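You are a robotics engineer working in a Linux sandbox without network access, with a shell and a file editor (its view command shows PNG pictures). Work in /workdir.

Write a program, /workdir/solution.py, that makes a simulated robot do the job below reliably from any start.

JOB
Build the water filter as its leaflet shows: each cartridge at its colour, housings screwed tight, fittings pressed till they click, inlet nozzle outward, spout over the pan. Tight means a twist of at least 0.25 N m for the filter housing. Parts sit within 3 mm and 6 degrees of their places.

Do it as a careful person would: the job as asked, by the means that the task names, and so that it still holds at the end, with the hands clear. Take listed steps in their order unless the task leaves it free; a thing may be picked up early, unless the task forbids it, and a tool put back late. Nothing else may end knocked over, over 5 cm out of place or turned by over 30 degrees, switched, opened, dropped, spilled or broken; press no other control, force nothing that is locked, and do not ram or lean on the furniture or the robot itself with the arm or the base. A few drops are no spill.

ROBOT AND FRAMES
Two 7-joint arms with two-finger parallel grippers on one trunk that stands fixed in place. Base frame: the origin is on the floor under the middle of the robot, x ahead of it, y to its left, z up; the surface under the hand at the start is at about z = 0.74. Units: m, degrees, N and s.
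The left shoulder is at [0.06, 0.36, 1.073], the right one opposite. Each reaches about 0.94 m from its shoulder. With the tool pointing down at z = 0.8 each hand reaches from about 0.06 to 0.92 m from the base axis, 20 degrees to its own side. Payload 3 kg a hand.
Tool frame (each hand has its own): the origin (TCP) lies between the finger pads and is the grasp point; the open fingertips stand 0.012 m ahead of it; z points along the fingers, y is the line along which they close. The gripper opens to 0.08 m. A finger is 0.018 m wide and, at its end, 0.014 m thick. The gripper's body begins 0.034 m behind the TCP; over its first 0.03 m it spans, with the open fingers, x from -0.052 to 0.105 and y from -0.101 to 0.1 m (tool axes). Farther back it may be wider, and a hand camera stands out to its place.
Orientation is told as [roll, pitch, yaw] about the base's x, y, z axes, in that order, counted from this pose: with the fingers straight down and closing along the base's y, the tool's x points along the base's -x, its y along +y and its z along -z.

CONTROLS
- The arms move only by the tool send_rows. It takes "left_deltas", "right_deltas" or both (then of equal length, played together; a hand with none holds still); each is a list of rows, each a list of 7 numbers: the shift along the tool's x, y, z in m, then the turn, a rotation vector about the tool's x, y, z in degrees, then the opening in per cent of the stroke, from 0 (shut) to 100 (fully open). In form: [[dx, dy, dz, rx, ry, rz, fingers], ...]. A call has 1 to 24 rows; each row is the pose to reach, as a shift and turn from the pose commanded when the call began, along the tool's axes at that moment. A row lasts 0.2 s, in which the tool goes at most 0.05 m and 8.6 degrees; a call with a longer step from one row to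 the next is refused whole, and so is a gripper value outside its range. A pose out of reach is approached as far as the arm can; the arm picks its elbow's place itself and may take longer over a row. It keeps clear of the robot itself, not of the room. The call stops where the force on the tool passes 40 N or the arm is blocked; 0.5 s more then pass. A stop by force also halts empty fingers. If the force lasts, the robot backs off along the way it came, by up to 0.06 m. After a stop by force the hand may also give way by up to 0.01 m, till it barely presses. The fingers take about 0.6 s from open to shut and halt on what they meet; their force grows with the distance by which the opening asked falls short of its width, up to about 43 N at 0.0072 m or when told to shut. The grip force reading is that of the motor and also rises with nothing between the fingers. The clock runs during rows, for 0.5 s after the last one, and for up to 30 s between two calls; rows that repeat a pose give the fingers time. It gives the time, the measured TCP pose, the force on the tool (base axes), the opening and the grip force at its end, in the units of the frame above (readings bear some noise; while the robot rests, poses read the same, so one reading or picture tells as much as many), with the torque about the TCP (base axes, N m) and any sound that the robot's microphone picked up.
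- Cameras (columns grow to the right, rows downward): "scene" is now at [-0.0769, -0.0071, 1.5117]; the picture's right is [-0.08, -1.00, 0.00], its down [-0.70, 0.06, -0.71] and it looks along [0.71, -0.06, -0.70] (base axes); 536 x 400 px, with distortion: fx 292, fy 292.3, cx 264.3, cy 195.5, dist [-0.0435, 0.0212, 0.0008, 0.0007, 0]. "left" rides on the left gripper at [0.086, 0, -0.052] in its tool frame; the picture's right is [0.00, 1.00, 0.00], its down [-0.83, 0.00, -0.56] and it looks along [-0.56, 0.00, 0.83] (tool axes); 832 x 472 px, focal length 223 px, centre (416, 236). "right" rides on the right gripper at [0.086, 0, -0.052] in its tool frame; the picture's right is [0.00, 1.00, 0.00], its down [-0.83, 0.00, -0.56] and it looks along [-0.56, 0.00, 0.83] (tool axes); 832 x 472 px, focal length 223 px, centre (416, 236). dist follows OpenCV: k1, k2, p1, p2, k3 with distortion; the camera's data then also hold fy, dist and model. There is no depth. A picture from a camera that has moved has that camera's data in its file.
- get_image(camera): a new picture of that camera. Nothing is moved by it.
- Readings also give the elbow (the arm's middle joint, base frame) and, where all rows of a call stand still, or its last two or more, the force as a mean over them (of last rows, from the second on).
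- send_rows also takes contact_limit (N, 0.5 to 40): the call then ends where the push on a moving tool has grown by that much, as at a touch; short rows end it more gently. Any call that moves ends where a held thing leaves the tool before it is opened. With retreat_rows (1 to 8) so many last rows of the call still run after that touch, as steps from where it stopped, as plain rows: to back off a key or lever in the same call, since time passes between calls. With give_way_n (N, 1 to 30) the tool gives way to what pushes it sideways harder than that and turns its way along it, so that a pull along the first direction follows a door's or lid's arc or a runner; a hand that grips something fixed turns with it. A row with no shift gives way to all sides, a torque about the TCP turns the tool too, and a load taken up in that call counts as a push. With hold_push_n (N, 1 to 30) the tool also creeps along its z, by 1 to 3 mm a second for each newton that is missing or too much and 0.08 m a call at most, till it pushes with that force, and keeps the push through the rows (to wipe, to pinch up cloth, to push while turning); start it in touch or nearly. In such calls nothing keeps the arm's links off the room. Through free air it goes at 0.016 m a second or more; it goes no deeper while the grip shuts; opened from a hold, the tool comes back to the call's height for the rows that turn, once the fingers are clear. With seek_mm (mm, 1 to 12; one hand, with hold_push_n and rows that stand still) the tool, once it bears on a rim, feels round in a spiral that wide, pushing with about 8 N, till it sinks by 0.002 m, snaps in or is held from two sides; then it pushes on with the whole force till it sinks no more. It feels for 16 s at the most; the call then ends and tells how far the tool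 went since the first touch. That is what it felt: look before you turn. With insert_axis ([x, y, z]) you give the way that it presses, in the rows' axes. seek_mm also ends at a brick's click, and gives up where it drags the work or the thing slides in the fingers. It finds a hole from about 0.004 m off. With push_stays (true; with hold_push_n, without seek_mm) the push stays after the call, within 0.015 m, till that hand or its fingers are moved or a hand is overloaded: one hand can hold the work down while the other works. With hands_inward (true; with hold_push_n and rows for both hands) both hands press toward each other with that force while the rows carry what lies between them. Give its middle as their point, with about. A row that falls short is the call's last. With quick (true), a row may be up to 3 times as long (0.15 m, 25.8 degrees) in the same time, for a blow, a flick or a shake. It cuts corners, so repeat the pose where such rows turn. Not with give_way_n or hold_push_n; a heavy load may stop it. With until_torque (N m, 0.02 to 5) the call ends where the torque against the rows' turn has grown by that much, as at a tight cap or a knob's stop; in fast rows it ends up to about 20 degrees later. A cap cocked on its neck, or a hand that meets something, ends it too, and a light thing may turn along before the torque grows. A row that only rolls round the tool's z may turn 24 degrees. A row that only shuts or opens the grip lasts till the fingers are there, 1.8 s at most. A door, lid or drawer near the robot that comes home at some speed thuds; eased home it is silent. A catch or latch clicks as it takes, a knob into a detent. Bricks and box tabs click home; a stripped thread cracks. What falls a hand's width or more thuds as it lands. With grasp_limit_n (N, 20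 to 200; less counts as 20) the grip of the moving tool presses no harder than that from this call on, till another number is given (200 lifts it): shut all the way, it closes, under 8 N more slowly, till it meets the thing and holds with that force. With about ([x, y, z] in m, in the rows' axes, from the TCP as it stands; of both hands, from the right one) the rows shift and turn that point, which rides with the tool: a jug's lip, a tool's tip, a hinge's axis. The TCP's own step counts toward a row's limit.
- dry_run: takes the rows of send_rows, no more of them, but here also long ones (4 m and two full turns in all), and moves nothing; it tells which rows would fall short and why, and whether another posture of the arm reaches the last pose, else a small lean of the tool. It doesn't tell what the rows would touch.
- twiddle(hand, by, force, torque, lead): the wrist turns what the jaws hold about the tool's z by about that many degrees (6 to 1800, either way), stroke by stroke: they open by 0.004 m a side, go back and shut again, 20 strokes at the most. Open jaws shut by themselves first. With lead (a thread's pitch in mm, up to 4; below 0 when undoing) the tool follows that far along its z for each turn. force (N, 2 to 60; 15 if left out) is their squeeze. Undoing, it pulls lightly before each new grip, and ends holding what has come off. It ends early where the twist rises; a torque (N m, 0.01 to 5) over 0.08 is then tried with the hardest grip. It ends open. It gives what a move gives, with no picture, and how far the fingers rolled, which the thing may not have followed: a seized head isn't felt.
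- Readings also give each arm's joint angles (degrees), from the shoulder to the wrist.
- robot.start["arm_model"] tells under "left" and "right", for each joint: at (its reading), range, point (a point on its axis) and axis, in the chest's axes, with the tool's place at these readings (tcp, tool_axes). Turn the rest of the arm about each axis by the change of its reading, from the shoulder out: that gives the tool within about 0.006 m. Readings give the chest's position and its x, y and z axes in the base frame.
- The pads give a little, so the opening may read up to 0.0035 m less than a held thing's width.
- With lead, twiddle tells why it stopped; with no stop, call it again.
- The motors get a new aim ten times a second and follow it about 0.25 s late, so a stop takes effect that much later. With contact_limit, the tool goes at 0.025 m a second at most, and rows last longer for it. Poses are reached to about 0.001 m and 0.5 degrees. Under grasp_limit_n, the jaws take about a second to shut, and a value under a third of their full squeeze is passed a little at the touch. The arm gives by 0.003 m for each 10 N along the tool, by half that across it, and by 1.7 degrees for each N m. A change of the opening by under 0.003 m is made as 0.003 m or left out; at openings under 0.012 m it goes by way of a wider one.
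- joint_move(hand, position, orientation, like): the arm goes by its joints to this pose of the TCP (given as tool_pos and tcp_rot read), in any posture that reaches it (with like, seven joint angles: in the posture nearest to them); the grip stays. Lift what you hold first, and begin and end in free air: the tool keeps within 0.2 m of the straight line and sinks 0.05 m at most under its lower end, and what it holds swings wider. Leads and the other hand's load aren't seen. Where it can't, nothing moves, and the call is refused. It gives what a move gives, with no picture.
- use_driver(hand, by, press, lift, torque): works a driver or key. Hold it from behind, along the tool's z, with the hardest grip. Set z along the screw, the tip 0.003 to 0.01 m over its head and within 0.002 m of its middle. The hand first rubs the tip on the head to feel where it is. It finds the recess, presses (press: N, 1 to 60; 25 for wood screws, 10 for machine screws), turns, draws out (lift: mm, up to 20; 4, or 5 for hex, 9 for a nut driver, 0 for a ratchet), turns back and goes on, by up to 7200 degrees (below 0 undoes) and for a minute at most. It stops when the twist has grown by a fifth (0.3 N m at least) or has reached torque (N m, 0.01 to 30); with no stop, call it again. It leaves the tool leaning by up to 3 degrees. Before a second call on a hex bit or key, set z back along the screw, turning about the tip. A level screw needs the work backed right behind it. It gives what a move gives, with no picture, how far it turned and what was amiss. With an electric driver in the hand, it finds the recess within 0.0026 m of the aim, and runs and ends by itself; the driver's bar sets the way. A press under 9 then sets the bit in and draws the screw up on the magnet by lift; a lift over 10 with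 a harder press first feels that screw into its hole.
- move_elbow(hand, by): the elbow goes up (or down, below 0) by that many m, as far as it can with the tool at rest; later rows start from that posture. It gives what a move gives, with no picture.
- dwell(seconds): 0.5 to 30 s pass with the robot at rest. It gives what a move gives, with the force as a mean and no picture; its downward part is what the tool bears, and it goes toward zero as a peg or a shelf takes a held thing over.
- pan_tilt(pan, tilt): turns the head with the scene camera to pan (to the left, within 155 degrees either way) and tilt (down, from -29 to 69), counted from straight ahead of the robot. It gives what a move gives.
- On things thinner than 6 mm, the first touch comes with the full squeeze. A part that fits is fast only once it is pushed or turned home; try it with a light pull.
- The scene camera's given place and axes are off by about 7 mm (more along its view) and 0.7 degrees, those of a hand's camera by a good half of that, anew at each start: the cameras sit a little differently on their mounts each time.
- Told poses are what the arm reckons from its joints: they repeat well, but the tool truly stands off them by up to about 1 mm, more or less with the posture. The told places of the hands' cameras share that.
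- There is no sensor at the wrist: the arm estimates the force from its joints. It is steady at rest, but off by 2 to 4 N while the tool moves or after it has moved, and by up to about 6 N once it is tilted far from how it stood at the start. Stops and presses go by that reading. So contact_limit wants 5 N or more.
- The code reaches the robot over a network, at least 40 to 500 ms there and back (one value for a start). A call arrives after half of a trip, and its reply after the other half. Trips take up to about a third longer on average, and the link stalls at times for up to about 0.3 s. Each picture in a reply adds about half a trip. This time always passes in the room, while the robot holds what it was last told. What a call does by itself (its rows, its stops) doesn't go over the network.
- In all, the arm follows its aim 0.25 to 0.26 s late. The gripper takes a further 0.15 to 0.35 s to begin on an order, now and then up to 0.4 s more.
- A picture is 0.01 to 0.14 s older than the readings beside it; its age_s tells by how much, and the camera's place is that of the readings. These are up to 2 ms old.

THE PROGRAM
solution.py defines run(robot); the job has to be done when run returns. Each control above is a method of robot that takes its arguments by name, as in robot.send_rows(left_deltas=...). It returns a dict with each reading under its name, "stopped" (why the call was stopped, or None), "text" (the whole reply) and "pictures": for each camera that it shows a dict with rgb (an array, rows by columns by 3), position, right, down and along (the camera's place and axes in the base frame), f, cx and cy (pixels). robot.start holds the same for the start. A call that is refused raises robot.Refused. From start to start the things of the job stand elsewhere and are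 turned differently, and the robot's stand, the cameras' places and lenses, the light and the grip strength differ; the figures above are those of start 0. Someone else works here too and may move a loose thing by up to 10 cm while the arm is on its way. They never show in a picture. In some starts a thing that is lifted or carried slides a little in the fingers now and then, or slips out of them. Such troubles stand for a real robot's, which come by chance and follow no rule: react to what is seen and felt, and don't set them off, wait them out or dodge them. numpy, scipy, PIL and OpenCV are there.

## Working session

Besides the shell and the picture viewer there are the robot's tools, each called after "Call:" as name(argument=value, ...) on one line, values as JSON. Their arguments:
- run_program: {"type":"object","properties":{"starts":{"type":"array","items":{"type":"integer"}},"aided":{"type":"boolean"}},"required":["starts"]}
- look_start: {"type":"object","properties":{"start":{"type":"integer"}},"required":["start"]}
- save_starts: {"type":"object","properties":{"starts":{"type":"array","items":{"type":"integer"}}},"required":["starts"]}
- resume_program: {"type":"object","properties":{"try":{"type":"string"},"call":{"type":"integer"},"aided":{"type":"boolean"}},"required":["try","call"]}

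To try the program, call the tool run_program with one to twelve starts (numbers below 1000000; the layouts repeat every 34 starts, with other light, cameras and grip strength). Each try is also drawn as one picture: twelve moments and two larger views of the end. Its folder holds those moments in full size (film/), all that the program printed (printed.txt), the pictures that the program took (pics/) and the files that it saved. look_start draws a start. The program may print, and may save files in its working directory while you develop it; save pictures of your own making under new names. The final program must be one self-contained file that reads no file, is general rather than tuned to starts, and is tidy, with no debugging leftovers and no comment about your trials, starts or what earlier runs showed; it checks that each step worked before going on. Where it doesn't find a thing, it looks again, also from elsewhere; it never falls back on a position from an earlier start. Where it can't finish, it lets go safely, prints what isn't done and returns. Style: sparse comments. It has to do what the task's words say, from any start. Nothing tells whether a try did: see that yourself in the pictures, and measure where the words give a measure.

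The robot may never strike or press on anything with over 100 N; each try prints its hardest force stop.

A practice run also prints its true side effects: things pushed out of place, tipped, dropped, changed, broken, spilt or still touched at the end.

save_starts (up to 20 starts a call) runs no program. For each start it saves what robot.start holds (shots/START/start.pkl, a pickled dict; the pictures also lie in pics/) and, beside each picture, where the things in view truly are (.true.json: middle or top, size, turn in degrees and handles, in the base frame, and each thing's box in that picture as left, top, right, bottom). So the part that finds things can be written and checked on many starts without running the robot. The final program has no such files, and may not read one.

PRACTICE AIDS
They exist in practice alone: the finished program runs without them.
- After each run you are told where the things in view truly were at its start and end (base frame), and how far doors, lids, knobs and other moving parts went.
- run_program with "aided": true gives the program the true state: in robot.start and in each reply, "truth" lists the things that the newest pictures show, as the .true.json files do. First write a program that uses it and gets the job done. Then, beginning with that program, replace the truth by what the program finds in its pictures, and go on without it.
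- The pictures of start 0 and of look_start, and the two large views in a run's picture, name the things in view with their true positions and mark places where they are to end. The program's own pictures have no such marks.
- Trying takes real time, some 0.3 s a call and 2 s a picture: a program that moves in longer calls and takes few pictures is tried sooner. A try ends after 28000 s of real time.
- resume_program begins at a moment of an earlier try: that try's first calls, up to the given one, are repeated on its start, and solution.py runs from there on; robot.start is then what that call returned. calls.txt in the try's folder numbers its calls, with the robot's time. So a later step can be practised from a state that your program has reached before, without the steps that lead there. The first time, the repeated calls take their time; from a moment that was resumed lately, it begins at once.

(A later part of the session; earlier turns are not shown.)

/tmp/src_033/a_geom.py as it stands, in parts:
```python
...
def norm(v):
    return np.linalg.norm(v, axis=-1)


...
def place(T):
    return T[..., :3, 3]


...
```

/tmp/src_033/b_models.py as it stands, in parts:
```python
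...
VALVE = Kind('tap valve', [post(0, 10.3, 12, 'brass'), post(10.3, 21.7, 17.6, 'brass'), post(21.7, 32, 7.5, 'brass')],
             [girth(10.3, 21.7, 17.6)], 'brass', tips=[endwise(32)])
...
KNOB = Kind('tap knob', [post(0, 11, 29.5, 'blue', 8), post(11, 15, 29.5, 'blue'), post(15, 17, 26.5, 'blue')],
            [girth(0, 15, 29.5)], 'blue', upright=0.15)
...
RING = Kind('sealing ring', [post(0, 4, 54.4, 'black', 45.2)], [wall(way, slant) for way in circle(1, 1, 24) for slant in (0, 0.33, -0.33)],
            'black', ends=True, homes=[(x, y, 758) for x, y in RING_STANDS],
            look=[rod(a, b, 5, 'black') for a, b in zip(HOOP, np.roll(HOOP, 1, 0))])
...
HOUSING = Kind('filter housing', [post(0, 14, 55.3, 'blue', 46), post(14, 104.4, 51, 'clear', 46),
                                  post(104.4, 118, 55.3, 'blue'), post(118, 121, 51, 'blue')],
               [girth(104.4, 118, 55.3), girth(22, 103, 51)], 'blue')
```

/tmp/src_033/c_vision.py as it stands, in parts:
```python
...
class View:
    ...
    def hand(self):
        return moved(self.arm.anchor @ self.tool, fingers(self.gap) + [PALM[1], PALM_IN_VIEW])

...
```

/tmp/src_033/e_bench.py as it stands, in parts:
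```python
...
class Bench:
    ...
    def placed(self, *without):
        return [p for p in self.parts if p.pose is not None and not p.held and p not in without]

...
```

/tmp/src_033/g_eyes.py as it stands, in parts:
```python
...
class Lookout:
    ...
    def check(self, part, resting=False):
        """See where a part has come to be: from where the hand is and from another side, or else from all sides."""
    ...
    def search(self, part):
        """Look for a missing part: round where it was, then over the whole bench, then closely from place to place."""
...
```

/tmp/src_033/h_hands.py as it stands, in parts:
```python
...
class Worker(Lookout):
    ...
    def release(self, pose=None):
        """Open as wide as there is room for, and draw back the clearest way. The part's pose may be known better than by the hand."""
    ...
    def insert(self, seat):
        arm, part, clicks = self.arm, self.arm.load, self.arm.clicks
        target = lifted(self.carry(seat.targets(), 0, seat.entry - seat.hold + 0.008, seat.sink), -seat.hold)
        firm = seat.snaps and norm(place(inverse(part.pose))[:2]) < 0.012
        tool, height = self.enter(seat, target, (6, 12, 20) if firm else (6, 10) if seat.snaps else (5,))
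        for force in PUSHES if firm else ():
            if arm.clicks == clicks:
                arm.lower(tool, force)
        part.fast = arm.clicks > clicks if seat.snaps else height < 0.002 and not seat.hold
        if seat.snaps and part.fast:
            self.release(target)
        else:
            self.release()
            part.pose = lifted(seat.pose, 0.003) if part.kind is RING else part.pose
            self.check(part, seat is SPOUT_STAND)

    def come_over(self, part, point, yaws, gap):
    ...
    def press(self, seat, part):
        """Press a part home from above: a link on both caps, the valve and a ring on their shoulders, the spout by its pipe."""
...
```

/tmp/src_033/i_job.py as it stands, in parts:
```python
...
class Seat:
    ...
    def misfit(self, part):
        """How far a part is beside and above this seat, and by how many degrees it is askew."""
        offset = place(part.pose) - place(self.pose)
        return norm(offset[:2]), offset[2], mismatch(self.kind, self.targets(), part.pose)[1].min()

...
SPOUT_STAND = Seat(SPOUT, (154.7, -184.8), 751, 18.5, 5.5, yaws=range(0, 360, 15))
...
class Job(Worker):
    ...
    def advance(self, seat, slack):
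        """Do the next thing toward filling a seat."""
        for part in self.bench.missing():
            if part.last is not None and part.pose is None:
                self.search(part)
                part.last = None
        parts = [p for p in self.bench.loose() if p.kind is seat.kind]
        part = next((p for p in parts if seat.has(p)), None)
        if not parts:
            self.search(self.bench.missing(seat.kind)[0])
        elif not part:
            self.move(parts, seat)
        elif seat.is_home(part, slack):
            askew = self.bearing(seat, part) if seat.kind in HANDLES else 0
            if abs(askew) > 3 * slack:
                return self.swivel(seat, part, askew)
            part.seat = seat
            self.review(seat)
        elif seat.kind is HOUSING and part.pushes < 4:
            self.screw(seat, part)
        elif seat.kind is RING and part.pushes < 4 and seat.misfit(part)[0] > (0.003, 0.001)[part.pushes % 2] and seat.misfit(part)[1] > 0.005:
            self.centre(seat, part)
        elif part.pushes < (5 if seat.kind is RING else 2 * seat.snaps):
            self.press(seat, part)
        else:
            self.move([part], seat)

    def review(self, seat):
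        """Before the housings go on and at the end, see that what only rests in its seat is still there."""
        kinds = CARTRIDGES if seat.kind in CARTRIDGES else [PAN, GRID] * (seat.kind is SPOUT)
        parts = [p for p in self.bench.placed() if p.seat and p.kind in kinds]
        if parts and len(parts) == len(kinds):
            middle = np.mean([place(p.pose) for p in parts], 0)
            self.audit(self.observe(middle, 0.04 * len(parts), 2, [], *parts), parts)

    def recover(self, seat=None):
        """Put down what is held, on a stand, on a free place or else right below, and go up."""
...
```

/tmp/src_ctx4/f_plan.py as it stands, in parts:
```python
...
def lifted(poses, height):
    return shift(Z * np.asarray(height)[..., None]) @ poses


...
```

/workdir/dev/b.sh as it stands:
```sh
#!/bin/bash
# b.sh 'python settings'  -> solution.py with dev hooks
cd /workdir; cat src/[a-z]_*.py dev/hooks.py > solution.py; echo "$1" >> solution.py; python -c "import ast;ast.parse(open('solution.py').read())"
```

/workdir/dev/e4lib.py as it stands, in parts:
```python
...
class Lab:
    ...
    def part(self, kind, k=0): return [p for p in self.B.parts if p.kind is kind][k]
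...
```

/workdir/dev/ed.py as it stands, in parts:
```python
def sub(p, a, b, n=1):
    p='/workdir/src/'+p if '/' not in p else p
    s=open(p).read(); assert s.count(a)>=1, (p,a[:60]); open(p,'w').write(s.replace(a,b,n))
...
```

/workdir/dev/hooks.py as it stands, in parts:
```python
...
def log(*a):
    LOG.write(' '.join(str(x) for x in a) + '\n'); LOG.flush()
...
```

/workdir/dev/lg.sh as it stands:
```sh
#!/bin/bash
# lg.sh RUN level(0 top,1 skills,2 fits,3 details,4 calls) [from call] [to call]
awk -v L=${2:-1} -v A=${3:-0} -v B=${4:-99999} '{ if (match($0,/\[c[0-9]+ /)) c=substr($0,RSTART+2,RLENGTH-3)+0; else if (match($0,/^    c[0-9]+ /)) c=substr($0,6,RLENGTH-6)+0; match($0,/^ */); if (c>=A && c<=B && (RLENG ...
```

View /workdir/dev/o.png

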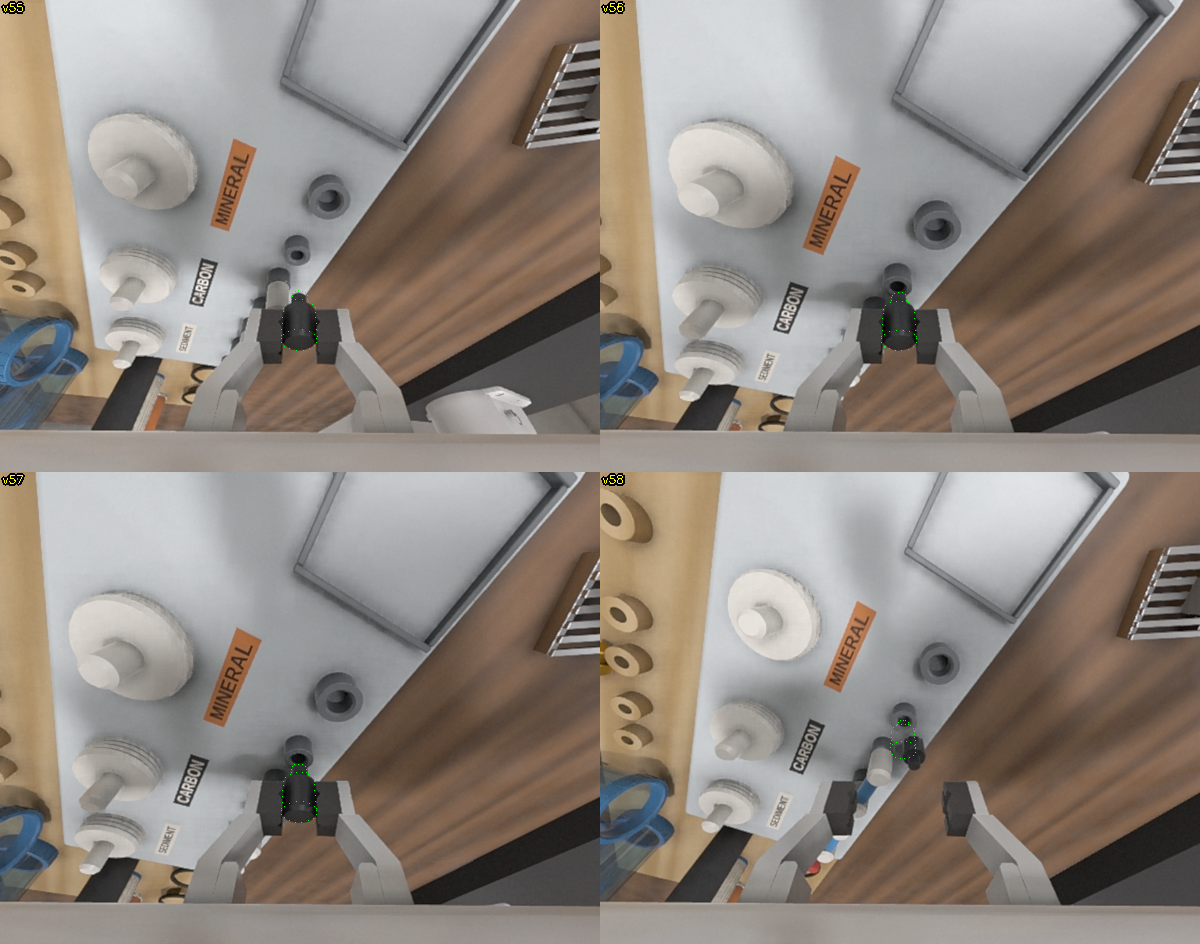

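```bash
cd /workdir; grep -l "heard: pop" runs/03[0-3]*/log.txt; W=150 dev/lg.sh 033_start109 4 482 493 | grep -v 'dwell\|joint'
```

```text
runs/031_start24/log.txt
runs/032_start21/log.txt
runs/033_start109/log.txt
runs/033_start116/log.txt
    c482 796.9 r send_ {'contact_limit': 20} p=(-50.8 -22.8 813.4) F=[-1.0, 0.0, 1.0] gap=15.0 ! ['stopped in row 15 (right hand): touch']
   lower 20 N -> 5.0 clicks -1 xy [ 0.  -0.3]
    c483 802.6 r send_ {'contact_limit': 27} p=(-53.3 -16.5 806.8) F=[-1.0, 1.0, 1.0] gap=15.0 ! ['stopped in row 24 (right hand): touch']
   lower 27 N -> -1.6 clicks -1 xy [-2.5  6. ]
    c484 807.4 r send_ {'contact_limit': 34} p=(-53.4 -15.4 805.7) F=[-13.0, 4.0, 25.0] gap=15.0 
   lower 34 N -> -2.7 clicks -1 xy [-2.6  7.1]
    c485 809.2 r send_  p=(-52.6 -15.3 805.4) F=[-1.0, 1.0, -2.0] gap=40.9 
    c486 811.5 r send_ {'contact_limit': 9} p=(-52.0 -15.3 812.4) F=[-1.0, -0.0, -1.0] gap=40.9 
    c487 812.5 r send_  p=(-52.6 -14.9 850.3) F=[-2.0, 1.0, -2.0] gap=40.9 
    c491 817.0 r send_  p=(-145.2 24.6 811.3) F=[-2.0, 1.0, -0.0] gap=40.9 
   register [0.9 0.4] 0.7 n 2073 e 0.68
  LOCATE v[58, 59] flush stopper (-54.2 -13.4 791.9) -> (-64.1 -1.8 788.3) tilt 90 turn 89.9 q 0.60 e 0.50 f 0.57 s 1.9 lead 0.26
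== flush stopper (-50.0 -24.0 794.7) [c493 t818.1 r1023 u154]
  plan direct flush stopper (-64.1 -1.8 788.3) tilt 90  6.3 r w16+16 lean 40 9.5s
 TAKE direct flush stopper 6.3 r w16+16 lean 40 tcp (-1.1 -3.8 20.7) [c493 t818.1 r1033 u157]
```

```bash
cd /workdir; W=150 dev/lg.sh 032_start21 2 1150 1300 | grep -v '^  plan' | head -50; W=170 dev/lg.sh 033_start121 4 392 402 | grep -v 'dwell\|joint'
cat > dev/probes.py <<'E'
import re,sys,glob,collections
stat=collections.defaultdict(list)
for f in sorted(glob.glob('/workdir/runs/03[0-9]_*/log.txt')):
    cur=None
    for l in open(f):
        m=re.match(r' INSERT (.*) \[',l)
        if m: cur=[m.group(1),0,f.split('/')[-2],l.split('[')[1].split()[0]]; stat[m.group(1)].append(cur); continue
        if cur and re.match(r'   lower [56] N',l): cur[1]+=1
        if l.startswith('==') : cur=None
for k,v in stat.items():
    c=collections.Counter(x[1] for x in v); print(k,len(v),sorted(c.items()),[(x[2][2:].replace('_start',':'),x[3]) for x in v if x[1]>5])
E
dev/py dev/probes.py
```

```text
  LOCATE v[224, 225] flush stopper (-159.6 120.3 752.7) -> (-155.5 123.9 747.8) tilt 90 turn 26.7 q 0.77 e 0.67 f 0.81 s 2.0 lead 0.58
== flush stopper (-50.0 -24.0 794.7) [c1151 t2352.4 r2983 u978]
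 TAKE direct flush stopper 5.5 l w16+16 lean 53 tcp (5.7 -5.7 11.7) [c1151 t2352.4 r2985 u980]
  LOCATE v[226, 227] flush stopper (-155.5 123.9 747.8) -> (-154.8 124.3 747.8) tilt 90 turn 0.6 q 0.83 e 0.73 f 0.85 s 2.1 lead 0.71
  INHAND v228 (0.9 0.0 14.5) d [-0.2 -0.  -0.3] r [ 0.  0. -0.] #0 q 0.91 e 0.81 f 0.92 s 1.0 lead 1.00
 INSERT flush stopper [c1170 t2380.6 r2997 u981]
  carried to (-50.0 -24.0 794.7) tilt 0 lean 38 [c1175 t2391.5 r3002 u981]
  INHAND v229 (0.7 -0.0 14.2) d [-0.   0.   0.1] r [-0.  0.  0.] #0 q 0.81 e 0.71 f 0.59 s 1.0 lead 1.00
  INHAND v230 (0.7 -0.0 14.3) d [0.1 0.  0.1] r [ 0.   0.1 -0. ] #0 q 0.71 e 0.61 f 0.58 s 1.0 lead 1.00
    c1211 2450.6 l send_  p=(-44.5 -22.9 807.8) F=[1.0, -4.0, 2.0] gap=19.4 ! ['heard: pop']
== flush stopper (-50.0 -24.0 794.7) [c1213 t2454.4 r3039 u982]
DONE flush stopper off [0. 0. 0.] turn 0.0 [c1213 t2454.4 r3039 u982]
== spout collar (45.0 -135.0 784.0) [c1213 t2454.4 r3039 u982]
 TAKE direct spout collar 6.5 r w33+16 lean 15 tcp (-1.8 3.6 10.3) [c1213 t2454.4 r3048 u991]
  LOCATE v[231, 232] spout collar (135.7 -330.1 762.5) -> (135.4 -328.9 762.5) tilt 0 turn 0.0 q 0.80 e 0.70 f 0.60 s 2.2 lead 0.93
  INHAND v233 (6.4 0.0 9.0) d [-0.4  0.  -1.2] r [ 0.1 -0.  -0. ] #0 q 0.83 e 0.73 f 0.64 s 0.9 lead 1.00
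 INSERT spout collar [c1235 t2496.7 r3065 u992]
    c1236 2499.9 r send_  p=(133.2 -325.6 920.7) F=[-0.0, -1.0, 2.0] gap=0.0 ! ['heard: thud', 'stopped in row 6 (right hand): the held thing left the
 TROUBLE the part slipped out of the fingers
 RECOVER spout collar [c1236 t2499.9 r3067 u993]
== spout collar (45.0 -135.0 784.0) [c1237 t2500.8 r3068 u993]
 SEARCH spout collar [c1237 t2500.8 r3068 u993]
  FOUND spout collar (137.0 -330.4 762.5) tilt 0 az 133 least 0.58 last q 0.79 e 0.69 f 0.59 s 3.4 lead 0.64
 STUDY spout collar [c1248 t2515.7 r3075 u994]
  LOCATE v[237, 238, 239, 240] spout collar (137.0 -330.4 762.5) -> (136.9 -330.8 764.5) tilt 0 turn 0.0 q 0.77 e 0.67 f 0.58 s 4.7 lead 0.68
 TAKE direct spout collar 3.8 r w33+16 lean 0 tcp (0.0 0.0 9.0) [c1265 t2539.8 r3096 u1005]
  LOCATE v[241, 242, 238, 239, 240] spout collar (136.9 -330.8 764.5) -> (136.7 -330.6 762.5) tilt 0 turn 0.0 q 0.78 e 0.68 f 0.63 s 5.7 lead 1.00
  INHAND v243 (0.1 0.0 9.0) d [-0.5 -0.1 -1.3] r [ 0.  -0.1  0. ] #0 q 0.74 e 0.66 f 0.29 s 1.1 lead 1.00
 INSERT spout collar [c1283 t2574.7 r3109 u1007]
  carried to (45.0 -135.0 784.0) tilt 0 lean 0 [c1286 t2582.4 r3113 u1007]
  INHAND v244 (-0.4 -0.1 7.8) d [ 0.2  0.  -0.2] r [ 0.  -0.1  0. ] #0 q 0.78 e 0.68 f 0.73 s 1.1 lead 1.00
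    c392 621.0 l send_  p=(-55.6 -66.9 819.7) F=[1.0, 0.0, -1.0] gap=16.6 
    c393 624.2 l send_ {'contact_limit': 6} p=(-55.0 -67.0 811.1) F=[1.0, 1.0, 2.0] gap=16.6 ! ['stopped in row 13 (left hand): touch']
   lower 6 N -> 6.6 clicks 1 xy [0.5 0.3]
    c394 627.6 l send_ {'contact_limit': 12} p=(-55.0 -66.8 807.4) F=[0.0, 2.0, -1.0] gap=16.6 ! ['stopped in row 14 (left hand): touch']
   lower 12 N -> 2.9 clicks 1 xy [0.5 0.5]
    c395 630.9 l send_ {'contact_limit': 20} p=(-54.8 -67.1 806.8) F=[-1.0, 1.0, -0.0] gap=16.6 ! ['stopped in row 13 (left hand): touch']
   lower 20 N -> 2.3 clicks 1 xy [0.7 0.2]
    c396 635.7 l send_ {'contact_limit': 27} p=(-54.7 -67.2 801.8) F=[-6.0, 10.0, 24.0] gap=16.6 ! ['heard: snap']
   lower 27 N -> -2.7 clicks 2 xy [0.8 0.1]
    c397 638.1 l send_  p=(-54.7 -67.1 801.8) F=[-0.0, 3.0, -2.0] gap=20.7 
    c398 639.2 l send_ {'contact_limit': 9} p=(-55.0 -67.5 801.4) F=[0.0, 1.0, -0.0] gap=20.7 ! ['stopped in row 2 (left hand): touch']
 TROUBLE the arm was stopped on its way: stopped in row 2 (left hand): the force on the tool changed by as much as was asked; the commanded pose now lies on the row's lin
 RECOVER tap valve [c398 t639.2 r836 u138]
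    c399 641.3 l send_ {'contact_limit': 9} p=(-55.3 -67.4 820.3) F=[-0.0, 2.0, -0.0] gap=20.7 
    c400 643.1 l send_  p=(-54.5 -67.5 929.9) F=[1.0, 2.0, -0.0] gap=20.7 
== tap valve (-50.0 -66.0 797.5) [c400 t643.1 r838 u138]
DONE tap valve off [0. 0. 0.] turn 0.0 [c400 t643.1 r838 u138]
== inlet elbow (-50.0 150.0 800.0) [c400 t643.1 r838 u138]
  plan direct inlet elbow (199.4 -253.4 753.7) tilt 89  none 2.2s
  plan stand inlet elbow (199.4 -253.4 753.7) tilt 89  none 2.1s
  plan fetch inlet elbow (199.4 -253.4 753.7) tilt 89  7.1 r w44+16 lean 22 8.9s
 TAKE fetch inlet elbow 15.1 r w44+16 lean 22 tcp (7.9 9.4 13.8) [c400 t643.1 r851 u143]
link tube 82 [(1, 79), (12, 3)] [('0:17', 'c61'), ('0:17', 'c187'), ('0:4', 'c58')]
inlet sieve 41 [(0, 1), (1, 19), (2, 7), (3, 1), (4, 2), (5, 1), (6, 1), (7, 2), (8, 2), (14, 1), (16, 1), (17, 2), (21, 1)] [('1:19', 'c185'), ('1:20', 'c260'), ('1:24', 'c216'), ('2:22', 'c255'), ('2:26', 'c227'), ('3:102', 'c256'), ('3:109', 'c192'), ('3:115', 'c191'), ('3:116', 'c260'), ('3:121', 'c235')]
flush stopper 43 [(0, 3), (1, 28), (2, 7), (7, 2), (11, 2), (12, 1)] [('1:19', 'c246'), ('1:27', 'c334'), ('2:21', 'c1170'), ('3:102', 'c394'), ('3:109', 'c404')]
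tap valve 40 [(0, 2), (1, 37), (17, 1)] [('2:22', 'c448')]
inlet elbow 37 [(1, 37)] []
spout collar 42 [(0, 2), (1, 35), (3, 3), (6, 1), (11, 1)] [('2:32', 'c487'), ('3:109', 'c881')]
tap knob 37 [(1, 36), (3, 1)] []
drip pan 38 [(1, 16), (2, 19), (5, 1), (7, 1), (12, 1)] [('0:6', 'c508'), ('3:104', 'c633')]
sealing ring 111 [(1, 111)] []
drip grid 38 [(1, 28), (2, 6), (3, 1), (5, 1), (7, 1), (12, 1)] [('0:16', 'c905'), ('1:20', 'c756')]
sediment cartridge 38 [(1, 30), (2, 2), (3, 3), (5, 2), (12, 1)] [('0:16', 'c1009')]
carbon cartridge 37 [(1, 36), (3, 1)] []
mineral cartridge 37 [(1, 33), (3, 4)] []
filter housing 112 [(0, 1), (1, 110), (2, 1)] []
spout 46 [(1, 38), (2, 2), (4, 1), (5, 1), (6, 1), (8, 1), (11, 2)] [('0:12', 'c1039'), ('0:12', 'c1090'), ('0:17', 'c1367'), ('0:3', 'c1461')]
```

```bash
cd /workdir; W=170 dev/lg.sh 032_start21 4 1176 1213 | grep -v 'dwell\|joint' | tail -42; cat runs/032_start21/printed.txt; sed -n '/^1210\|^1211\|^1212\|^1213\|^1214/p' runs/032_start21/calls.txt | cut -c1-200
```

```text
    c1187 2410.9 l send_  p=(-42.5 -23.5 817.2) F=[0.0, -2.0, 2.0] gap=14.8 
    c1188 2411.9 l send_  p=(-41.1 -22.1 816.6) F=[0.0, -2.0, 1.0] gap=14.8 
    c1189 2413.8 l send_ {'contact_limit': 6} p=(-41.2 -21.8 815.6) F=[0.0, -1.0, 2.0] gap=14.8 ! ['stopped in row 5 (left hand): touch']
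   lower 6 N -> 9.2 clicks 3 xy [-0.2 -0.3]
    c1190 2416.1 l send_ {'contact_limit': 12} p=(-41.3 -21.8 815.4) F=[-0.0, -1.0, 3.0] gap=14.8 ! ['stopped in row 8 (left hand): touch']
   lower 12 N -> 9.0 clicks 3 xy [-0.3 -0.3]
    c1191 2417.0 l send_  p=(-41.1 -21.9 817.9) F=[0.0, -0.0, 2.0] gap=14.8 
    c1192 2418.0 l send_  p=(-40.9 -23.0 817.9) F=[1.0, -2.0, 2.0] gap=14.8 
    c1193 2420.3 l send_ {'contact_limit': 6} p=(-41.0 -22.9 815.5) F=[0.0, -2.0, 3.0] gap=14.8 ! ['stopped in row 8 (left hand): touch']
   lower 6 N -> 9.1 clicks 3 xy [0.8 0. ]
    c1194 2422.5 l send_ {'contact_limit': 12} p=(-41.1 -22.9 815.4) F=[0.0, -2.0, 2.0] gap=14.8 ! ['stopped in row 7 (left hand): touch']
   lower 12 N -> 9.0 clicks 3 xy [0.7 0. ]
    c1195 2423.5 l send_  p=(-41.1 -22.9 818.1) F=[1.0, -3.0, 2.0] gap=14.8 
    c1196 2424.5 l send_  p=(-42.1 -21.0 817.9) F=[0.0, -2.0, 2.0] gap=14.8 
    c1197 2426.9 l send_ {'contact_limit': 6} p=(-42.3 -21.3 814.7) F=[-1.0, -2.0, 2.0] gap=14.8 ! ['stopped in row 8 (left hand): touch']
   lower 6 N -> 8.3 clicks 3 xy [ 0.2 -0.5]
    c1198 2429.3 l send_ {'contact_limit': 12} p=(-42.4 -21.4 814.6) F=[-0.0, -2.0, 2.0] gap=14.8 ! ['stopped in row 8 (left hand): touch']
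   lower 12 N -> 8.2 clicks 3 xy [ 0.1 -0.6]
    c1199 2430.2 l send_  p=(-41.7 -20.6 817.3) F=[-1.0, -1.0, 2.0] gap=14.8 
    c1200 2431.2 l send_  p=(-40.9 -19.7 819.4) F=[-0.0, -2.0, 3.0] gap=14.8 
    c1201 2432.1 l send_ {'contact_limit': 6} p=(-41.1 -20.9 822.7) F=[0.0, -2.0, 1.0] gap=14.8 
  INHAND v230 (0.7 -0.0 14.3) d [0.1 0.  0.1] r [ 0.   0.1 -0. ] #0 q 0.71 e 0.61 f 0.58 s 1.0 lead 1.00
   register [ 0.5 -0.1] -0.5 n 1392 e 0.71
    c1204 2435.1 l send_  p=(-41.7 -21.0 819.9) F=[1.0, -2.0, 1.0] gap=14.8 
    c1205 2437.6 l send_ {'contact_limit': 6} p=(-41.5 -21.4 815.5) F=[1.0, -1.0, 1.0] gap=14.8 ! ['stopped in row 9 (left hand): touch']
   lower 6 N -> 9.0 clicks 3 xy [0.7 0.5]
    c1206 2439.8 l send_ {'contact_limit': 12} p=(-41.5 -21.5 815.4) F=[1.0, -1.0, 1.0] gap=14.8 ! ['stopped in row 7 (left hand): touch']
   lower 12 N -> 8.9 clicks 3 xy [0.7 0.4]
    c1207 2440.8 l send_  p=(-41.4 -21.2 817.9) F=[1.0, 0.0, 0.0] gap=14.8 
    c1208 2441.8 l send_  p=(-43.8 -21.7 817.7) F=[2.0, 0.0, 2.0] gap=14.8 
    c1209 2445.8 l send_ {'contact_limit': 6} p=(-43.2 -22.0 808.1) F=[1.0, -2.0, 3.0] gap=14.8 ! ['stopped in row 16 (left hand): touch']
   lower 6 N -> 1.6 clicks 3 xy [0.1 0.2]
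    c1210 2449.3 l send_ {'contact_limit': 20} p=(-43.4 -22.1 806.9) F=[0.0, -1.0, 0.0] gap=14.8 ! ['heard: snap', 'stopped in row 13 (left hand): touch']
   lower 20 N -> 0.4 clicks 4 xy [-0.1  0.1]
    c1211 2450.6 l send_  p=(-44.5 -22.9 807.8) F=[1.0, -4.0, 2.0] gap=19.4 ! ['heard: pop']
    c1212 2453.5 l send_ {'contact_limit': 9} p=(-45.0 -23.6 834.2) F=[2.0, 0.0, -0.0] gap=19.8 
    c1213 2454.4 l send_  p=(-45.1 -23.2 853.1) F=[1.0, -3.0, 2.0] gap=19.8 
== flush stopper (-50.0 -24.0 794.7) [c1213 t2454.4 r3039 u982]
DONE flush stopper off [0. 0. 0.] turn 0.0 [c1213 t2454.4 r3039 u982]
== spout collar (45.0 -135.0 784.0) [c1213 t2454.4 r3039 u982]
  plan direct spout collar (135.7 -330.1 762.5) tilt 0  6.5 r w33+16 lean 15 8.6s
 TAKE direct spout collar 6.5 r w33+16 lean 15 tcp (-1.8 3.6 10.3) [c1213 t2454.4 r3048 u991]
1210 2449.3 s send_rows
1211 2450.6 s send_rows
1212 2453.5 s send_rows
1213 2454.4 s send_rows
1214 2464.6 s send_rows
```

```bash
cd /workdir; for d in runs/03[0-3]_*; do s=$(grep -o "heard: [a-z ,]*" $d/log.txt | tr -d ',' | tr ' ' '\n' | grep -v heard | sort | uniq -c | awk '{printf "%s=%s ", $2, $1}'); echo "${d#runs/} $s"; done | paste - - ; grep -h -o "heard: [^']*" runs/03*/log.txt | sort | uniq -c
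```

```text
030_start1 snap=7 	030_start10 snap=7 
030_start12 snap=6 	030_start16 snap=7 
030_start17 snap=7 	030_start18 snap=7 thud=1 
030_start3 snap=7 	030_start4 snap=7 
030_start6 snap=7 	030_start8 snap=7 
031_start19 snap=7 	031_start20 snap=7 
031_start21 snap=2 	031_start22 snap=2 
031_start23 snap=1 	031_start24 pop=1 snap=8 
031_start25 snap=7 	031_start26 snap=6 
031_start27 snap=7 	031_start28 snap=7 
032_start15 snap=7 	032_start21 pop=1 snap=7 thud=2 
032_start22 snap=7 	032_start23 snap=7 
032_start26 snap=7 	032_start29 snap=7 
032_start30 snap=7 	032_start31 snap=7 
032_start32 snap=7 	032_start33 snap=7 
033_start102 snap=7 	033_start104 snap=7 
033_start107 snap=7 	033_start109 pop=1 snap=8 
033_start111 snap=7 	033_start113 snap=7 
033_start115 snap=7 	033_start116 pop=1 snap=8 
033_start121 snap=7 thud=1 	033_start122 snap=7 
      4 heard: pop
    265 heard: snap
      4 heard: thud
```

```bash
cd /workdir; cat > dev/probes2.py <<'E'
import re,sys,glob,collections
want=sys.argv[1]
for f in sorted(glob.glob('/workdir/runs/03[0-9]_*/log.txt')):
    cur=None; hand=''
    for l in open(f):
        if l.startswith('  INHAND'): hand=re.search(r'\((.*?)\) d \[(.*?)\]',l).groups()
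        m=re.match(r' INSERT (.*) \[',l)
        if m and want in m.group(1): cur=[f.split('/')[-2][2:].replace('_start',':'),l.split('[')[1].split()[0],hand[0]+' d '+re.sub(' +',' ',hand[1])]; continue
        if cur:
            m=re.match(r'  carried.*lean (\d+)',l)
            if m: cur.append('lean'+m.group(1))
            m=re.match(r'   lower [56] N -> (\S+)',l)
            if m: cur.append(m.group(1))
            if l.startswith('  INHAND'): cur.append('|')
            if l.startswith(('==',' TROUBLE')): print(' '.join(cur), l.strip()[:30] if 'TROU' in l else ''); cur=None
E
dev/py dev/probes2.py sieve; grep -h twidd runs/03[0-3]*/log.txt | grep -o "rolled: [-0-9.]*.*" | sed "s/'strokes: [0-9]*'//; s/stopped: the twist at the wrist rose.*/R/; s/rolled: //; s/[]',]//g" | sort -n | tr -s ' ' | tr '\n' ';'; grep -n "SIEVE =" -A3 src/b_models.py
```

```text
0:1 c155 -0.4 -0.0 15.0 d -0.2 -0.1 -0.2 lean0 | -1.2 
0:10 c193 -8.9 -0.0 14.2 d -0.6 0. -0.7 lean44 | 0.1 
0:12 c255 6.2 -0.0 15.1 d -1.2 -0. -1.2 lean15 | 0.7 
0:16 c341 -4.4 -0.0 14.9 d -0.1 0. -0.1 lean15 | 0.0 
0:17 c481 -4.4 -0.0 16.0 d -0.2 -0.1 0.1 lean19 | 11.6 -0.1 
0:18 c223 0.3 0.0 16.0 d  0.1 -0.2 0.4 lean3 | 5.5 -0.8 
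0:3 c157 -0.3 -0.0 16.5 d -1. 0.1 -1.3 lean15 | 10.8 -1.9 
0:4 c275 -4.2 -0.0 15.8 d -0.4 -0. 0.  lean17 | 10.9 11.5 12.9 4.4 
0:6 c223 -6.3 0.0 14.8 d -0.1 0.1 0.2 lean18 | 9.2 11.6 12.6 4.6 
0:8 c282 -4.5 0.0 15.5 d -0.5 -0. -0.1 lean17 | -0.4 
1:19 c185 -3.8 0.0 15.8 d -0.4 -0.1 -0.2 lean17 | 12.0 11.5 13.4 10.2 13.0 12.0 10.6 -0.5 
1:20 c260 8.0 -0.0 14.3 d -0.7 -0.1 -0.8 lean30 | 13.4 13.1 14.6 13.5 14.6 | 13.5 13.1 14.4 14.5 14.0 12.6 14.4 12.8 12.9 14.4 14.4 0.9 
1:22 c344 5.4 0.0 15.2 d -0.9 -0.1 -0.9 lean15 | -0.6 
1:23 c367 -10.4 -0.0 13.6 d -0. 0. -0. lean51 | 12.6 0.5 
1:24 c216 -3.7 0.0 15.8 d -0.3 0.1 -0.3 lean13 | 11.7 10.7 12.5 11.7 12.8 12.4 0.0 
1:25 c189 -0.4 -0.0 13.8 d -0.8 -0.1 -1.1 lean0 | 12.1 0.7 
1:26 c227 1.6 0.0 17.2 d 0. 0. 0.1 lean15 | -0.6 
1:27 c266 -13.9 -0.0 8.3 d  0.3 0.7 -2.1 lean86 | 4.5 
1:28 c188 -1.9 0.0 13.7 d  0.3 0.3 -0.4 lean5 | 0.6 
2:15 c190 -4.1 -0.0 13.7 d -0.7 0.1 -1.  lean0 | 0.5 
2:21 c307 -11.4 -0.0 8.1 d -0.2 -0.1 -0.5 lean91 | 1.5 
2:22 c255 -0.0 0.0 13.6 d -0.5 -0.1 -0.5 lean1 | 12.5 12.2 13.0 13.6 13.5 | 12.7 12.3 12.7 13.6 12.1 12.6 13.7 13.7 11.8 12.7 0.4 
2:23 c458 -5.7 -0.0 16.8 d 0.5 0.1 0.8 lean45 | 0.6 
2:26 c227 0.2 0.0 13.6 d -1.3 0.2 0.1 lean6 | 12.5 10.4 10.4 11.9 10.2 12.5 6.0 0.6 
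2:29 c155 2.0 0.0 15.6 d -0.7 0. -1.  lean0 | 0.4 
2:30 c185 -0.5 0.0 15.9 d -0.4 -0. -0.5 lean1 | 12.5 10.0 -1.5 
2:31 c217 2.2 0.0 13.8 d -1. -0. -1.3 lean0 | 1.6 
2:32 c316 -1.6 -0.0 13.4 d  0.2 -0.1 0.3 lean5 | 1.9 
2:33 c215 1.9 0.0 14.0 d -0.6 0.1 -0.8 lean0 | 13.2 0.5 
3:102 c256 2.3 -0.0 13.2 d -0.2 0. -0.1 lean0 | 13.3 12.5 13.9 12.9 14.1 | 2.1 
3:104 c250 -4.2 -0.0 15.8 d -0.9 -0.1 -1.2 lean15 | -0.2 
3:107 c214 -0.2 0.0 16.0 d -0.6 -0. -0.9 lean0 | 0.3 
3:109 c192 -2.1 -0.0 16.6 d -1.8 0. 1.  lean17 | 11.2 9.6 11.6 10.1 12.3 10.8 9.6 10.1 10.9 10.0 11.4 10.2 11.9 10.2 11.5 | 10.7 10.7 11.4 10.4 11.3 -2.5 
3:111 c221 -3.8 -0.0 13.9 d -1. 0.1 -1.3 lean0 | 13.0 1.4 
3:113 c284 -1.6 0.0 13.8 d 0.1 0.1 0.3 lean6 | 2.0 
3:115 c191 -6.2 -0.0 16.4 d -0.8 -0.3 0.4 lean5 | 12.1 11.7 10.3 11.7 10.6 13.3 2.3 
3:115 c248 1.6 0.0 18.1 d -2.4 0.7 0.4 lean12 | 1.2 
3:116 c260 -0.0 -0.0 15.8 d -2.2 -0.3 1.1 lean5 | 11.7 11.3 12.3 10.3 12.7 10.5 11.8 8.5 12.3 11.9 12.1 | 12.0 10.2 12.4 12.2 12.1 -1.3 
3:121 c186 -4.3 0.0 15.9 d -0.3 0.1 -0.1 TROUBLE the part slipped out o
3:121 c235 -6.1 -0.0 14.8 d -0.8 -0.1 -1.2 lean15 | 12.3 12.0 14.1 12.6 12.3 | 13.7 12.7 13.4 13.0 12.7 12.0 14.2 5.6 0.9 
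3:122 c218 1.9 -0.0 14.0 d -0.8 0.1 -1.1 lean0 | 12.6 11.4 10.5 13.2 3.1 
-10.0 R;-3.0 R;1.0 R;862.0 R;881.0 R;882.0 R;888.0 R;889.0 R;890.0 R;891.0 R;891.0 R;892.0 R;892.0 R;894.0 R;894.0 R;894.0 R;894.0 R;894.0 R;894.0 R;894.0 R;895.0 R;895.0 R;895.0 R;895.0 R;895.0 R;895.0 R;895.0 R;895.0 R;896.0 R;896.0 R;897.0 R;898.0 R;898.0 R;899.0 R;900.0 R;900.0 R;900.0 R;901.0 R;901.0 R;901.0 R;901.0 R;901.0 R;902.0 R;902.0 R;902.0 R;904.0 R;904.0 R;904.0 R;905.0 R;905.0 R;906.0 R;906.0 R;906.0 R;907.0 R;907.0 R;908.0 R;908.0 R;909.0 R;909.0 R;909.0 R;909.0 R;909.0 R;909.0 R;909.0 R;909.0 R;909.0 R;909.0 R;910.0 R;910.0 R;910.0 R;911.0 R;911.0 R;911.0 R;911.0 R;911.0 R;911.0 R;911.0 R;911.0 R;912.0 R;912.0 R;913.0 R;913.0 R;913.0 R;914.0 R;915.0 R;915.0 R;915.0 R;915.0 R;915.0 R;916.0 R;916.0 R;916.0 R;916.0 R;917.0 R;918.0 R;918.0 R;919.0 R;919.0 R;920.0 R;920.0 R;920.0 R;920.0 R;920.0 R;921.0 R;923.0 R;925.0 R;925.0 R;926.0 R;935.0 R;938.0 R;946.0 ;948.0 R;950.0 R;990.0 ;1000.0 ;1000.0 ;1000.0 ;1010.0 ;1010.0 ;1110.0 ;1110.0 ;143:SIEVE = Kind('inlet sieve', [post(0, 26, 11, 'red')], [girth(0, 26, 11)], 'red', ends=True, tips=[endwise(26)])
144-VALVE = Kind('tap valve', [post(0, 10.3, 12, 'brass'), post(10.3, 21.7, 17.6, 'brass'), post(21.7, 32, 7.5, 'brass')],
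145-             [girth(10.3, 21.7, 17.6)], 'brass', tips=[endwise(32)])
146-STOPPER = Kind('flush stopper', [post(0, 9, 8, 'black'), post(9, 24.7, 15.6, 'black')], [girth(9, 24.7, 15.6)], 'black',
```

```bash
cd /workdir; cat > dev/x1.py <<'E'
from ed import sub, span
sub('h_hands.py', """        part.fast = arm.clicks > clicks if seat.snaps else height < 0.002 and not seat.hold
        if seat.snaps and part.fast:
            self.release(target)
        else:
            self.release()
            part.pose = lifted(seat.pose, 0.003) if part.kind is RING else part.pose
            self.check(part, seat is SPOUT_STAND)
""", """        part.fast = arm.clicks > clicks if seat.snaps else height < 0.002 and not seat.hold
        self.release(target if seat.snaps and part.fast else None)
        if seat.snaps and (part.fast or arm.clicks > clicks):
            part.pose, part.fast = target, True
        else:
            part.pose = lifted(seat.pose, 0.003) if part.kind is RING else part.pose
            self.check(part, seat is SPOUT_STAND)
""")
sub('h_hands.py', """        part.fast = arm.clicks > clicks
        if part.fast:
            part.pose = part.kind.nearest""", """        part.fast = arm.clicks > clicks or part.seat is seat
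        if part.fast:
            part.pose = part.kind.nearest""")
sub('i_job.py', """            part.seat = seat
            self.review(seat)
        elif seat.kind is HOUSING and part.pushes < 4:
""", """            part.seat = seat
            self.relatch(seat)
            self.review(seat)
        elif seat.kind is HOUSING and part.pushes < (4 if seat.misfit(part)[1] > 0.003 else 2):
""")
sub('i_job.py', """    def review(self, seat):
""", """    def relatch(self, seat):
        \"\"\"If a catch has popped and not clicked since, press the fittings till it does, from this seat outward.\"\"\"
        fitted = {p.seat: p for p in self.bench.placed() if p.seat and p.seat.snaps}
        unlatched = lambda: len(fitted) - sum(arm.clicks for arm in self.arms)
        covered = [VALVE] * any(other.kind is KNOB for other in fitted)
        for other in sorted(fitted, key=lambda other: norm(place(other.pose) - place(seat.pose))):
            if unlatched() > 0 and other.kind not in covered:
                try:
                    self.press(other, fitted[other])
                except Trouble:
                    self.recover(other)
        if unlatched() > 0:
            print('A catch has popped, and no fitting has clicked again.')
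        self.arm.clicks += unlatched()

    def review(self, seat):
""")
E
dev/py dev/x1.py
cat src/f_plan.py
```

```text
# Choosing where to look from, and how to take a part so that it can be put where it has to go.


def viewpoints(arm, centre, size, screens, obstacles, others):
    """Tool poses from which the camera sees a thing past the screens, and from another side than the other eyes; with costs."""
    sides = [Z] + [(turn(Z, a) @ turn(Y, t))[:3, 2] for t in (20, 38, 55) for a in range(0, 360, 30)]
    eyes = np.array([centre + side * (0.115 + size) * k for side in sides for k in (1, 1.3, 1.7, 2.2)])
    probes = centre + DIRECTIONS[:100:5] * size * 0.6
    probes = probes[distance(screens, probes) > 0] if (distance(screens, probes) > 0).any() else probes
    costs = 6 * (cast(screens, eyes[:, None], probes - eyes[:, None]) < 0.98).mean(1) + 2 * np.log(norm(eyes - centre))
    for other in others:
        costs += 3 * np.clip(1 - angle(eyes - centre, other - centre) / 55, 0, 1)
    turns = np.array([turn(Z, yaw) @ turn(Y, pitch) @ DOWN for yaw in range(0, 360, 30) for pitch in (0, 28)])
    tools = (shift(eyes)[:, None] @ turns @ shift(-place(arm.mount))).reshape(-1, 4, 4)
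    costs = np.repeat(costs, len(turns)) + 0.3 * (1 + tools[:, 2, 2] > 0.01)
    local = apply(inverse(tools), probes)
    q = apply(inverse(arm.mount), local)
    hidden = cast(fingers(arm.gap) + PALM[:2], place(arm.mount), local - place(arm.mount)) < 1
    costs += 6 * (hidden | (abs(q[..., :2]) > q[..., 2:] * (1.3, 0.8)).any(-1)).mean(1)
    costs += 2 * norm(place(tools) - place(arm.pose)) + 0.35 * norm(rotvec(tools @ inverse(arm.pose)))
    best = np.argsort(costs)[:1200]
    best = best[arm.clearance(tools[best], obstacles) > 0.018]
    return tools[best], costs[best]


def comfort(rise):
    """The cost of a tool's lean, from how much its fingers point up: none straight down, and infinite from below."""
    lean = np.degrees(np.arccos(np.clip(-rise, -1, 1)))
    return np.where(lean < 100, (lean / 60) ** 2 + np.maximum(lean - 90, 0), np.inf)


def pad_depth(points):
    """How far points in the tool's frame lie inside the edges of the pads."""
    return np.minimum(0.009 - abs(points[..., 0]), np.minimum(points[..., 2] + 0.006, 0.012 - points[..., 2]))


def holds(grips, pose, lean, step):
    """Families of tool poses, in a part's frame, that put the pads on its grips and differ in place only; with costs."""
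    up = pose[2, :3]
    level = unit(np.cross(Z, up) + 1e-6 * X)
    for line, width, axis in grips:
        across = [axis, -axis] if axis is not None else turn(Z, np.arange(0, 360, step))[:, :3, :3] @ level
        length, along = norm(line[1] - line[0]), unit(line[1] - line[0])
        points = np.linspace(*line, int(length / 0.001) + 1)
        places = line.mean(0) + along * np.linspace(-1, 1, 23 if length > 0.005 else 29)[:, None] * (length / 2 + 0.012)
        for y in (y for y in across if abs(up @ y) < 0.6):
            aside = np.cross(y, along)
            tcps = (places[:, None] + aside * np.arange(-0.01, 0.011, 0.002)[:, None]).reshape(-1, 3)
            for R in turn(y, np.arange(0, 360, 15 if abs(up[2]) > 0.8 else 7.5))[:, :3, :3] @ np.c_[aside, y, along]:
                if -up @ R[:, 2] > np.cos(np.radians(lean)):
                    depth = pad_depth((points - tcps[:, None]) @ R)
                    span = np.clip(depth / 0.002, 0, 1).sum(1) * 0.001
                    costs = 2 * np.clip(1 - span / min(length + 0.001, 0.013), 0, 1) + 2 * abs(up @ y)
                    costs += 2 * np.clip(1 - depth.max(1) / 0.007, 0, 1) ** 2 + 20 * abs((tcps - line[0]) @ aside)
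                    costs += 15 * norm(np.cross(tcps, up)) + 15 * np.maximum(tcps @ up, 0)
                    costs += np.clip(1 - pad_depth((points - up * 0.004 - tcps[:, None]) @ R).max(1) / 0.004, 0, 1.5)
                    fit = (depth.max(1) > min(0.0022, length / 5)) & (span > (min(0.0045, length / 2) if length > 0.005 else 0))
                    if fit.any():
                        yield frame(R, tcps[fit]), costs[fit], width, line.mean(0)


def room_cost(room):
    return np.where(room > 0.0003, 1.5 * np.clip(1 - room / 0.003, 0, 1) ** 2 + 0.4 * np.clip(1 - room / 0.008, 0, 1), np.inf)


def backed(tools, way):
    """Tool poses drawn back between the planes of the pads: along the fingers where those point down, else as nearly upward as can be."""
    closing, back = tools[..., :3, 1], -tools[..., :3, 2]
    upward = unit(Z - closing * closing[..., 2:])
    share = np.clip((45 - angle(back, upward)) / 15, 0, 1)[..., None]
    return shift(unit(share * back + (1 - share) * upward) * np.asarray(way)[..., None]) @ tools


def way_in(tools, gaps, obstacles, heights=(0, 0.007, 0.018, 0.035, 0.06)):
    """The least room round the open hand on its way down to each pose."""
    room = np.full(len(tools), 0.008)
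    for height in heights:
        free = room > 0
        room[free] = np.minimum(room[free], hand_clearance(backed(tools[free], height), gaps[free], obstacles, 0.008))
    return room


def way_off(tools, widths, obstacles, sink=0.0):
    """The least room round the hand where it puts a part: shut and pushing that much deeper, then open on its way up."""
    shut = hand_clearance(lifted(tools, -sink), widths, obstacles, 0.001)
    return np.where(shut > 0.0003, way_in(tools, np.minimum(0.08, widths + 0.007), obstacles), shut)


def leading(groups, costs, count):
    """The cheapest few of each group, by index."""
    order = np.lexsort((costs, groups))
    rank = np.arange(len(order)) - np.searchsorted(groups[order], groups[order])
    return order[(rank < count) & np.isfinite(costs[order])]


class Plan:
    """How to move a part: the tool's pose on it before and after closing, the width and the opening there, and where it may go."""

    def __init__(self, cost, part, arm, posture, tool, closed, width, gap, goals):
        self.cost, self.part, self.arm, self.posture, self.stage = cost, part, arm, posture, None
        self.tool, self.closed, self.width, self.gap, self.goals = tool, closed, width, gap, goals


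class Planner:
    """Plans for one part as it lies now, up to some lean of the tool. Rough ones may take it endwise or askew."""

    def __init__(self, part, obstacles, arms, lean=92, rough=False):
        self.part, self.obstacles, self.arms, self.costs = part, obstacles, arms, np.zeros(0)
        kind, pose, families = part.kind, part.pose, []
        for tools, costs, width, middle in holds(kind.grips + kind.tips * rough, pose, lean, 5 if rough and kind in LARGE else 15):
            for skew in (0, -15, 15, -30, 30) if rough and abs(pose[2, 2]) < 0.8 and kind.radius < 0.04 else (0,):
                families.append((about(middle, turn(pose[2, :3], skew)) @ tools, tools, costs + abs(skew) / 20, costs * 0 + width))
        if not families:
            return
        middles, slack = np.array([frame(tools[0, :3, :3], place(tools).mean(0)) for tools, *_ in families]), 0.009 + kind.radius / 3
        likely = PALM_CLOUD.clearance(pose @ middles, obstacles, 1e-4 - slack) > -slack
        families = [family for family, keep in zip(families, likely) if keep] or families[:1]
        tools, closed, costs, widths = (np.concatenate(column) for column in zip(*families))
        family = np.repeat(np.arange(len(families)), [len(f[0]) for f in families])
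        costs += 1.5 * np.clip(1 - distance(kind.solids, place(closed @ arms[0].mount)) / 0.05, 0, 1)
        for failed in part.failed:
            costs += 2.5 * (norm(rotvec(pose @ tools @ inverse(failed))) < 0.3)
        spare = np.max([arm.spare_reach(pose @ tools) for arm in arms], 0)
        costs += np.clip(1 - spare / 0.006, 0, 1)
        k = np.flatnonzero(spare > 0.0005)
        k = k[hand_clearance(pose @ tools[k], widths[k] + 0.005, obstacles, 0.001) > 0.0003]
        k = k[hand_clearance(closed[k], widths[k] + 0.0005, kind.solids, 0.001) > -0.0003]
        k = k[leading(family[k], costs[k] + RANDOM.uniform(0, 0.4, len(k)), 8 if rough else 20)]
        gaps = np.minimum(0.08, widths[k] + np.array([0.024, 0.016, 0.01, 0.006])[:, None])
        totals = np.array([cost + room_cost(way_in(pose @ tools[k], gap, obstacles + moved(pose, kind.solids)))
                           for gap, cost in zip(gaps, (0.1, 0, 0.25, 0.7))])
        costs, gaps = totals.min(0) + costs[k] + comfort((pose @ tools[k])[:, 2, 2]), gaps[totals.argmin(0), np.arange(len(k))]
        first, strains = k[leading(family[k], costs, 1)], np.full((len(families), len(arms)), np.inf)
        if len(first):
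            strains[family[first]] = np.transpose([arm.postures(pose @ tools[first], obstacles)[1] for arm in arms])
        fit = np.isfinite(costs + strains[family[k]].min(1))
        self.costs, self.gaps, k = costs[fit], gaps[fit], k[fit]
        self.tools, self.closed, self.widths, self.family, self.strains = tools[k], closed[k], widths[k], family[k], strains[family[k]]

    def best(self, targets, extra, lean=1.0, sink=0.0):
        """The cheapest plan that brings the part to one of the targets, or None. The lean at the target is weighted."""
        if not len(targets) or not len(self.costs):
            return None
        bounds = self.costs[:, None] + lean * comfort(targets[:, 2, :3] @ self.closed[:, :3, 2].T).T + extra
        bounds[self.lowest(targets) < TABLE] = np.inf
        strains = 0.5 * np.minimum(*[strain[:, None] + arm.crossing(targets) for arm, strain in zip(self.arms, self.strains.T)])
        hopes = bounds + strains + RANDOM.uniform(0, 0.3, bounds.shape)
        order = np.argsort(hopes, None)[:np.isfinite(hopes).sum()]
        plans, tried = [], set()
        for first in range(0, min(len(order), 20000), 1000):
            k, t = np.unravel_index(order[first:first + 1000], bounds.shape)
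            if plans and min(plan.cost for plan in plans) < hopes[k, t].min() + 1.5:
                break
            room = way_off(targets[t] @ self.closed[k], self.widths[k], self.obstacles, sink)
            costs, pairs = bounds[k, t] + room_cost(room), self.family[k] * len(targets) + t
            best = sorted((n for n in leading(pairs, costs, 1) if pairs[n] not in tried), key=(costs + strains[k, t]).__getitem__)[:60]
            tried.update(pairs[best])
            plans += self.reachable(costs[best], k[best], targets[t[best]], (targets, extra)) if best else []
        return min(plans, key=lambda plan: plan.cost, default=None)

    def lowest(self, targets):
        """The height of the hand's lowest corner, for each grip at each target."""
        tips = [np.outer(self.widths / 2 + 0.0175, side) + (x, 0, 0.012) for x in (-0.009, 0.009) for side in (Y, -Y)]
        corners = [apply(self.closed, corner.reshape(-1, 1, 3))[:, 0] for corner in (*tips, *PALM_CORNERS)]
        return functools.reduce(np.minimum, (corner @ targets[:, 2, :3].T for corner in corners)) + targets[:, 2, 3]

    def reachable(self, costs, chosen, targets, goals):
        plans = []
        ends = np.stack([self.part.pose @ self.tools[chosen], targets @ self.closed[chosen]], 1).reshape(-1, 4, 4)
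        for arm in self.arms:
            q, strain = arm.postures(ends, self.obstacles)
            above = arm.converge(backed(ends, 0.04), q).reshape(-1, 2, 7)
            totals = costs + 0.5 * strain.reshape(-1, 2).sum(1) + 0.15 * np.ptp(above, axis=1).max(1)
            plans += [Plan(total, self.part, arm, postures[0], self.tools[k], self.closed[k], self.widths[k], self.gaps[k], goals)
                      for total, k, postures in zip(totals, chosen, above) if np.isfinite(total)]
        return plans
```

```bash
cd /workdir; ls runs/032_start21/ck12*; dev/b.sh 'RESUME="/workdir/runs/032_start21/ck1213.pkl"; STOP=6'
```

```text
runs/032_start21/ck1213.pkl
runs/032_start21/ck1237.pkl
```

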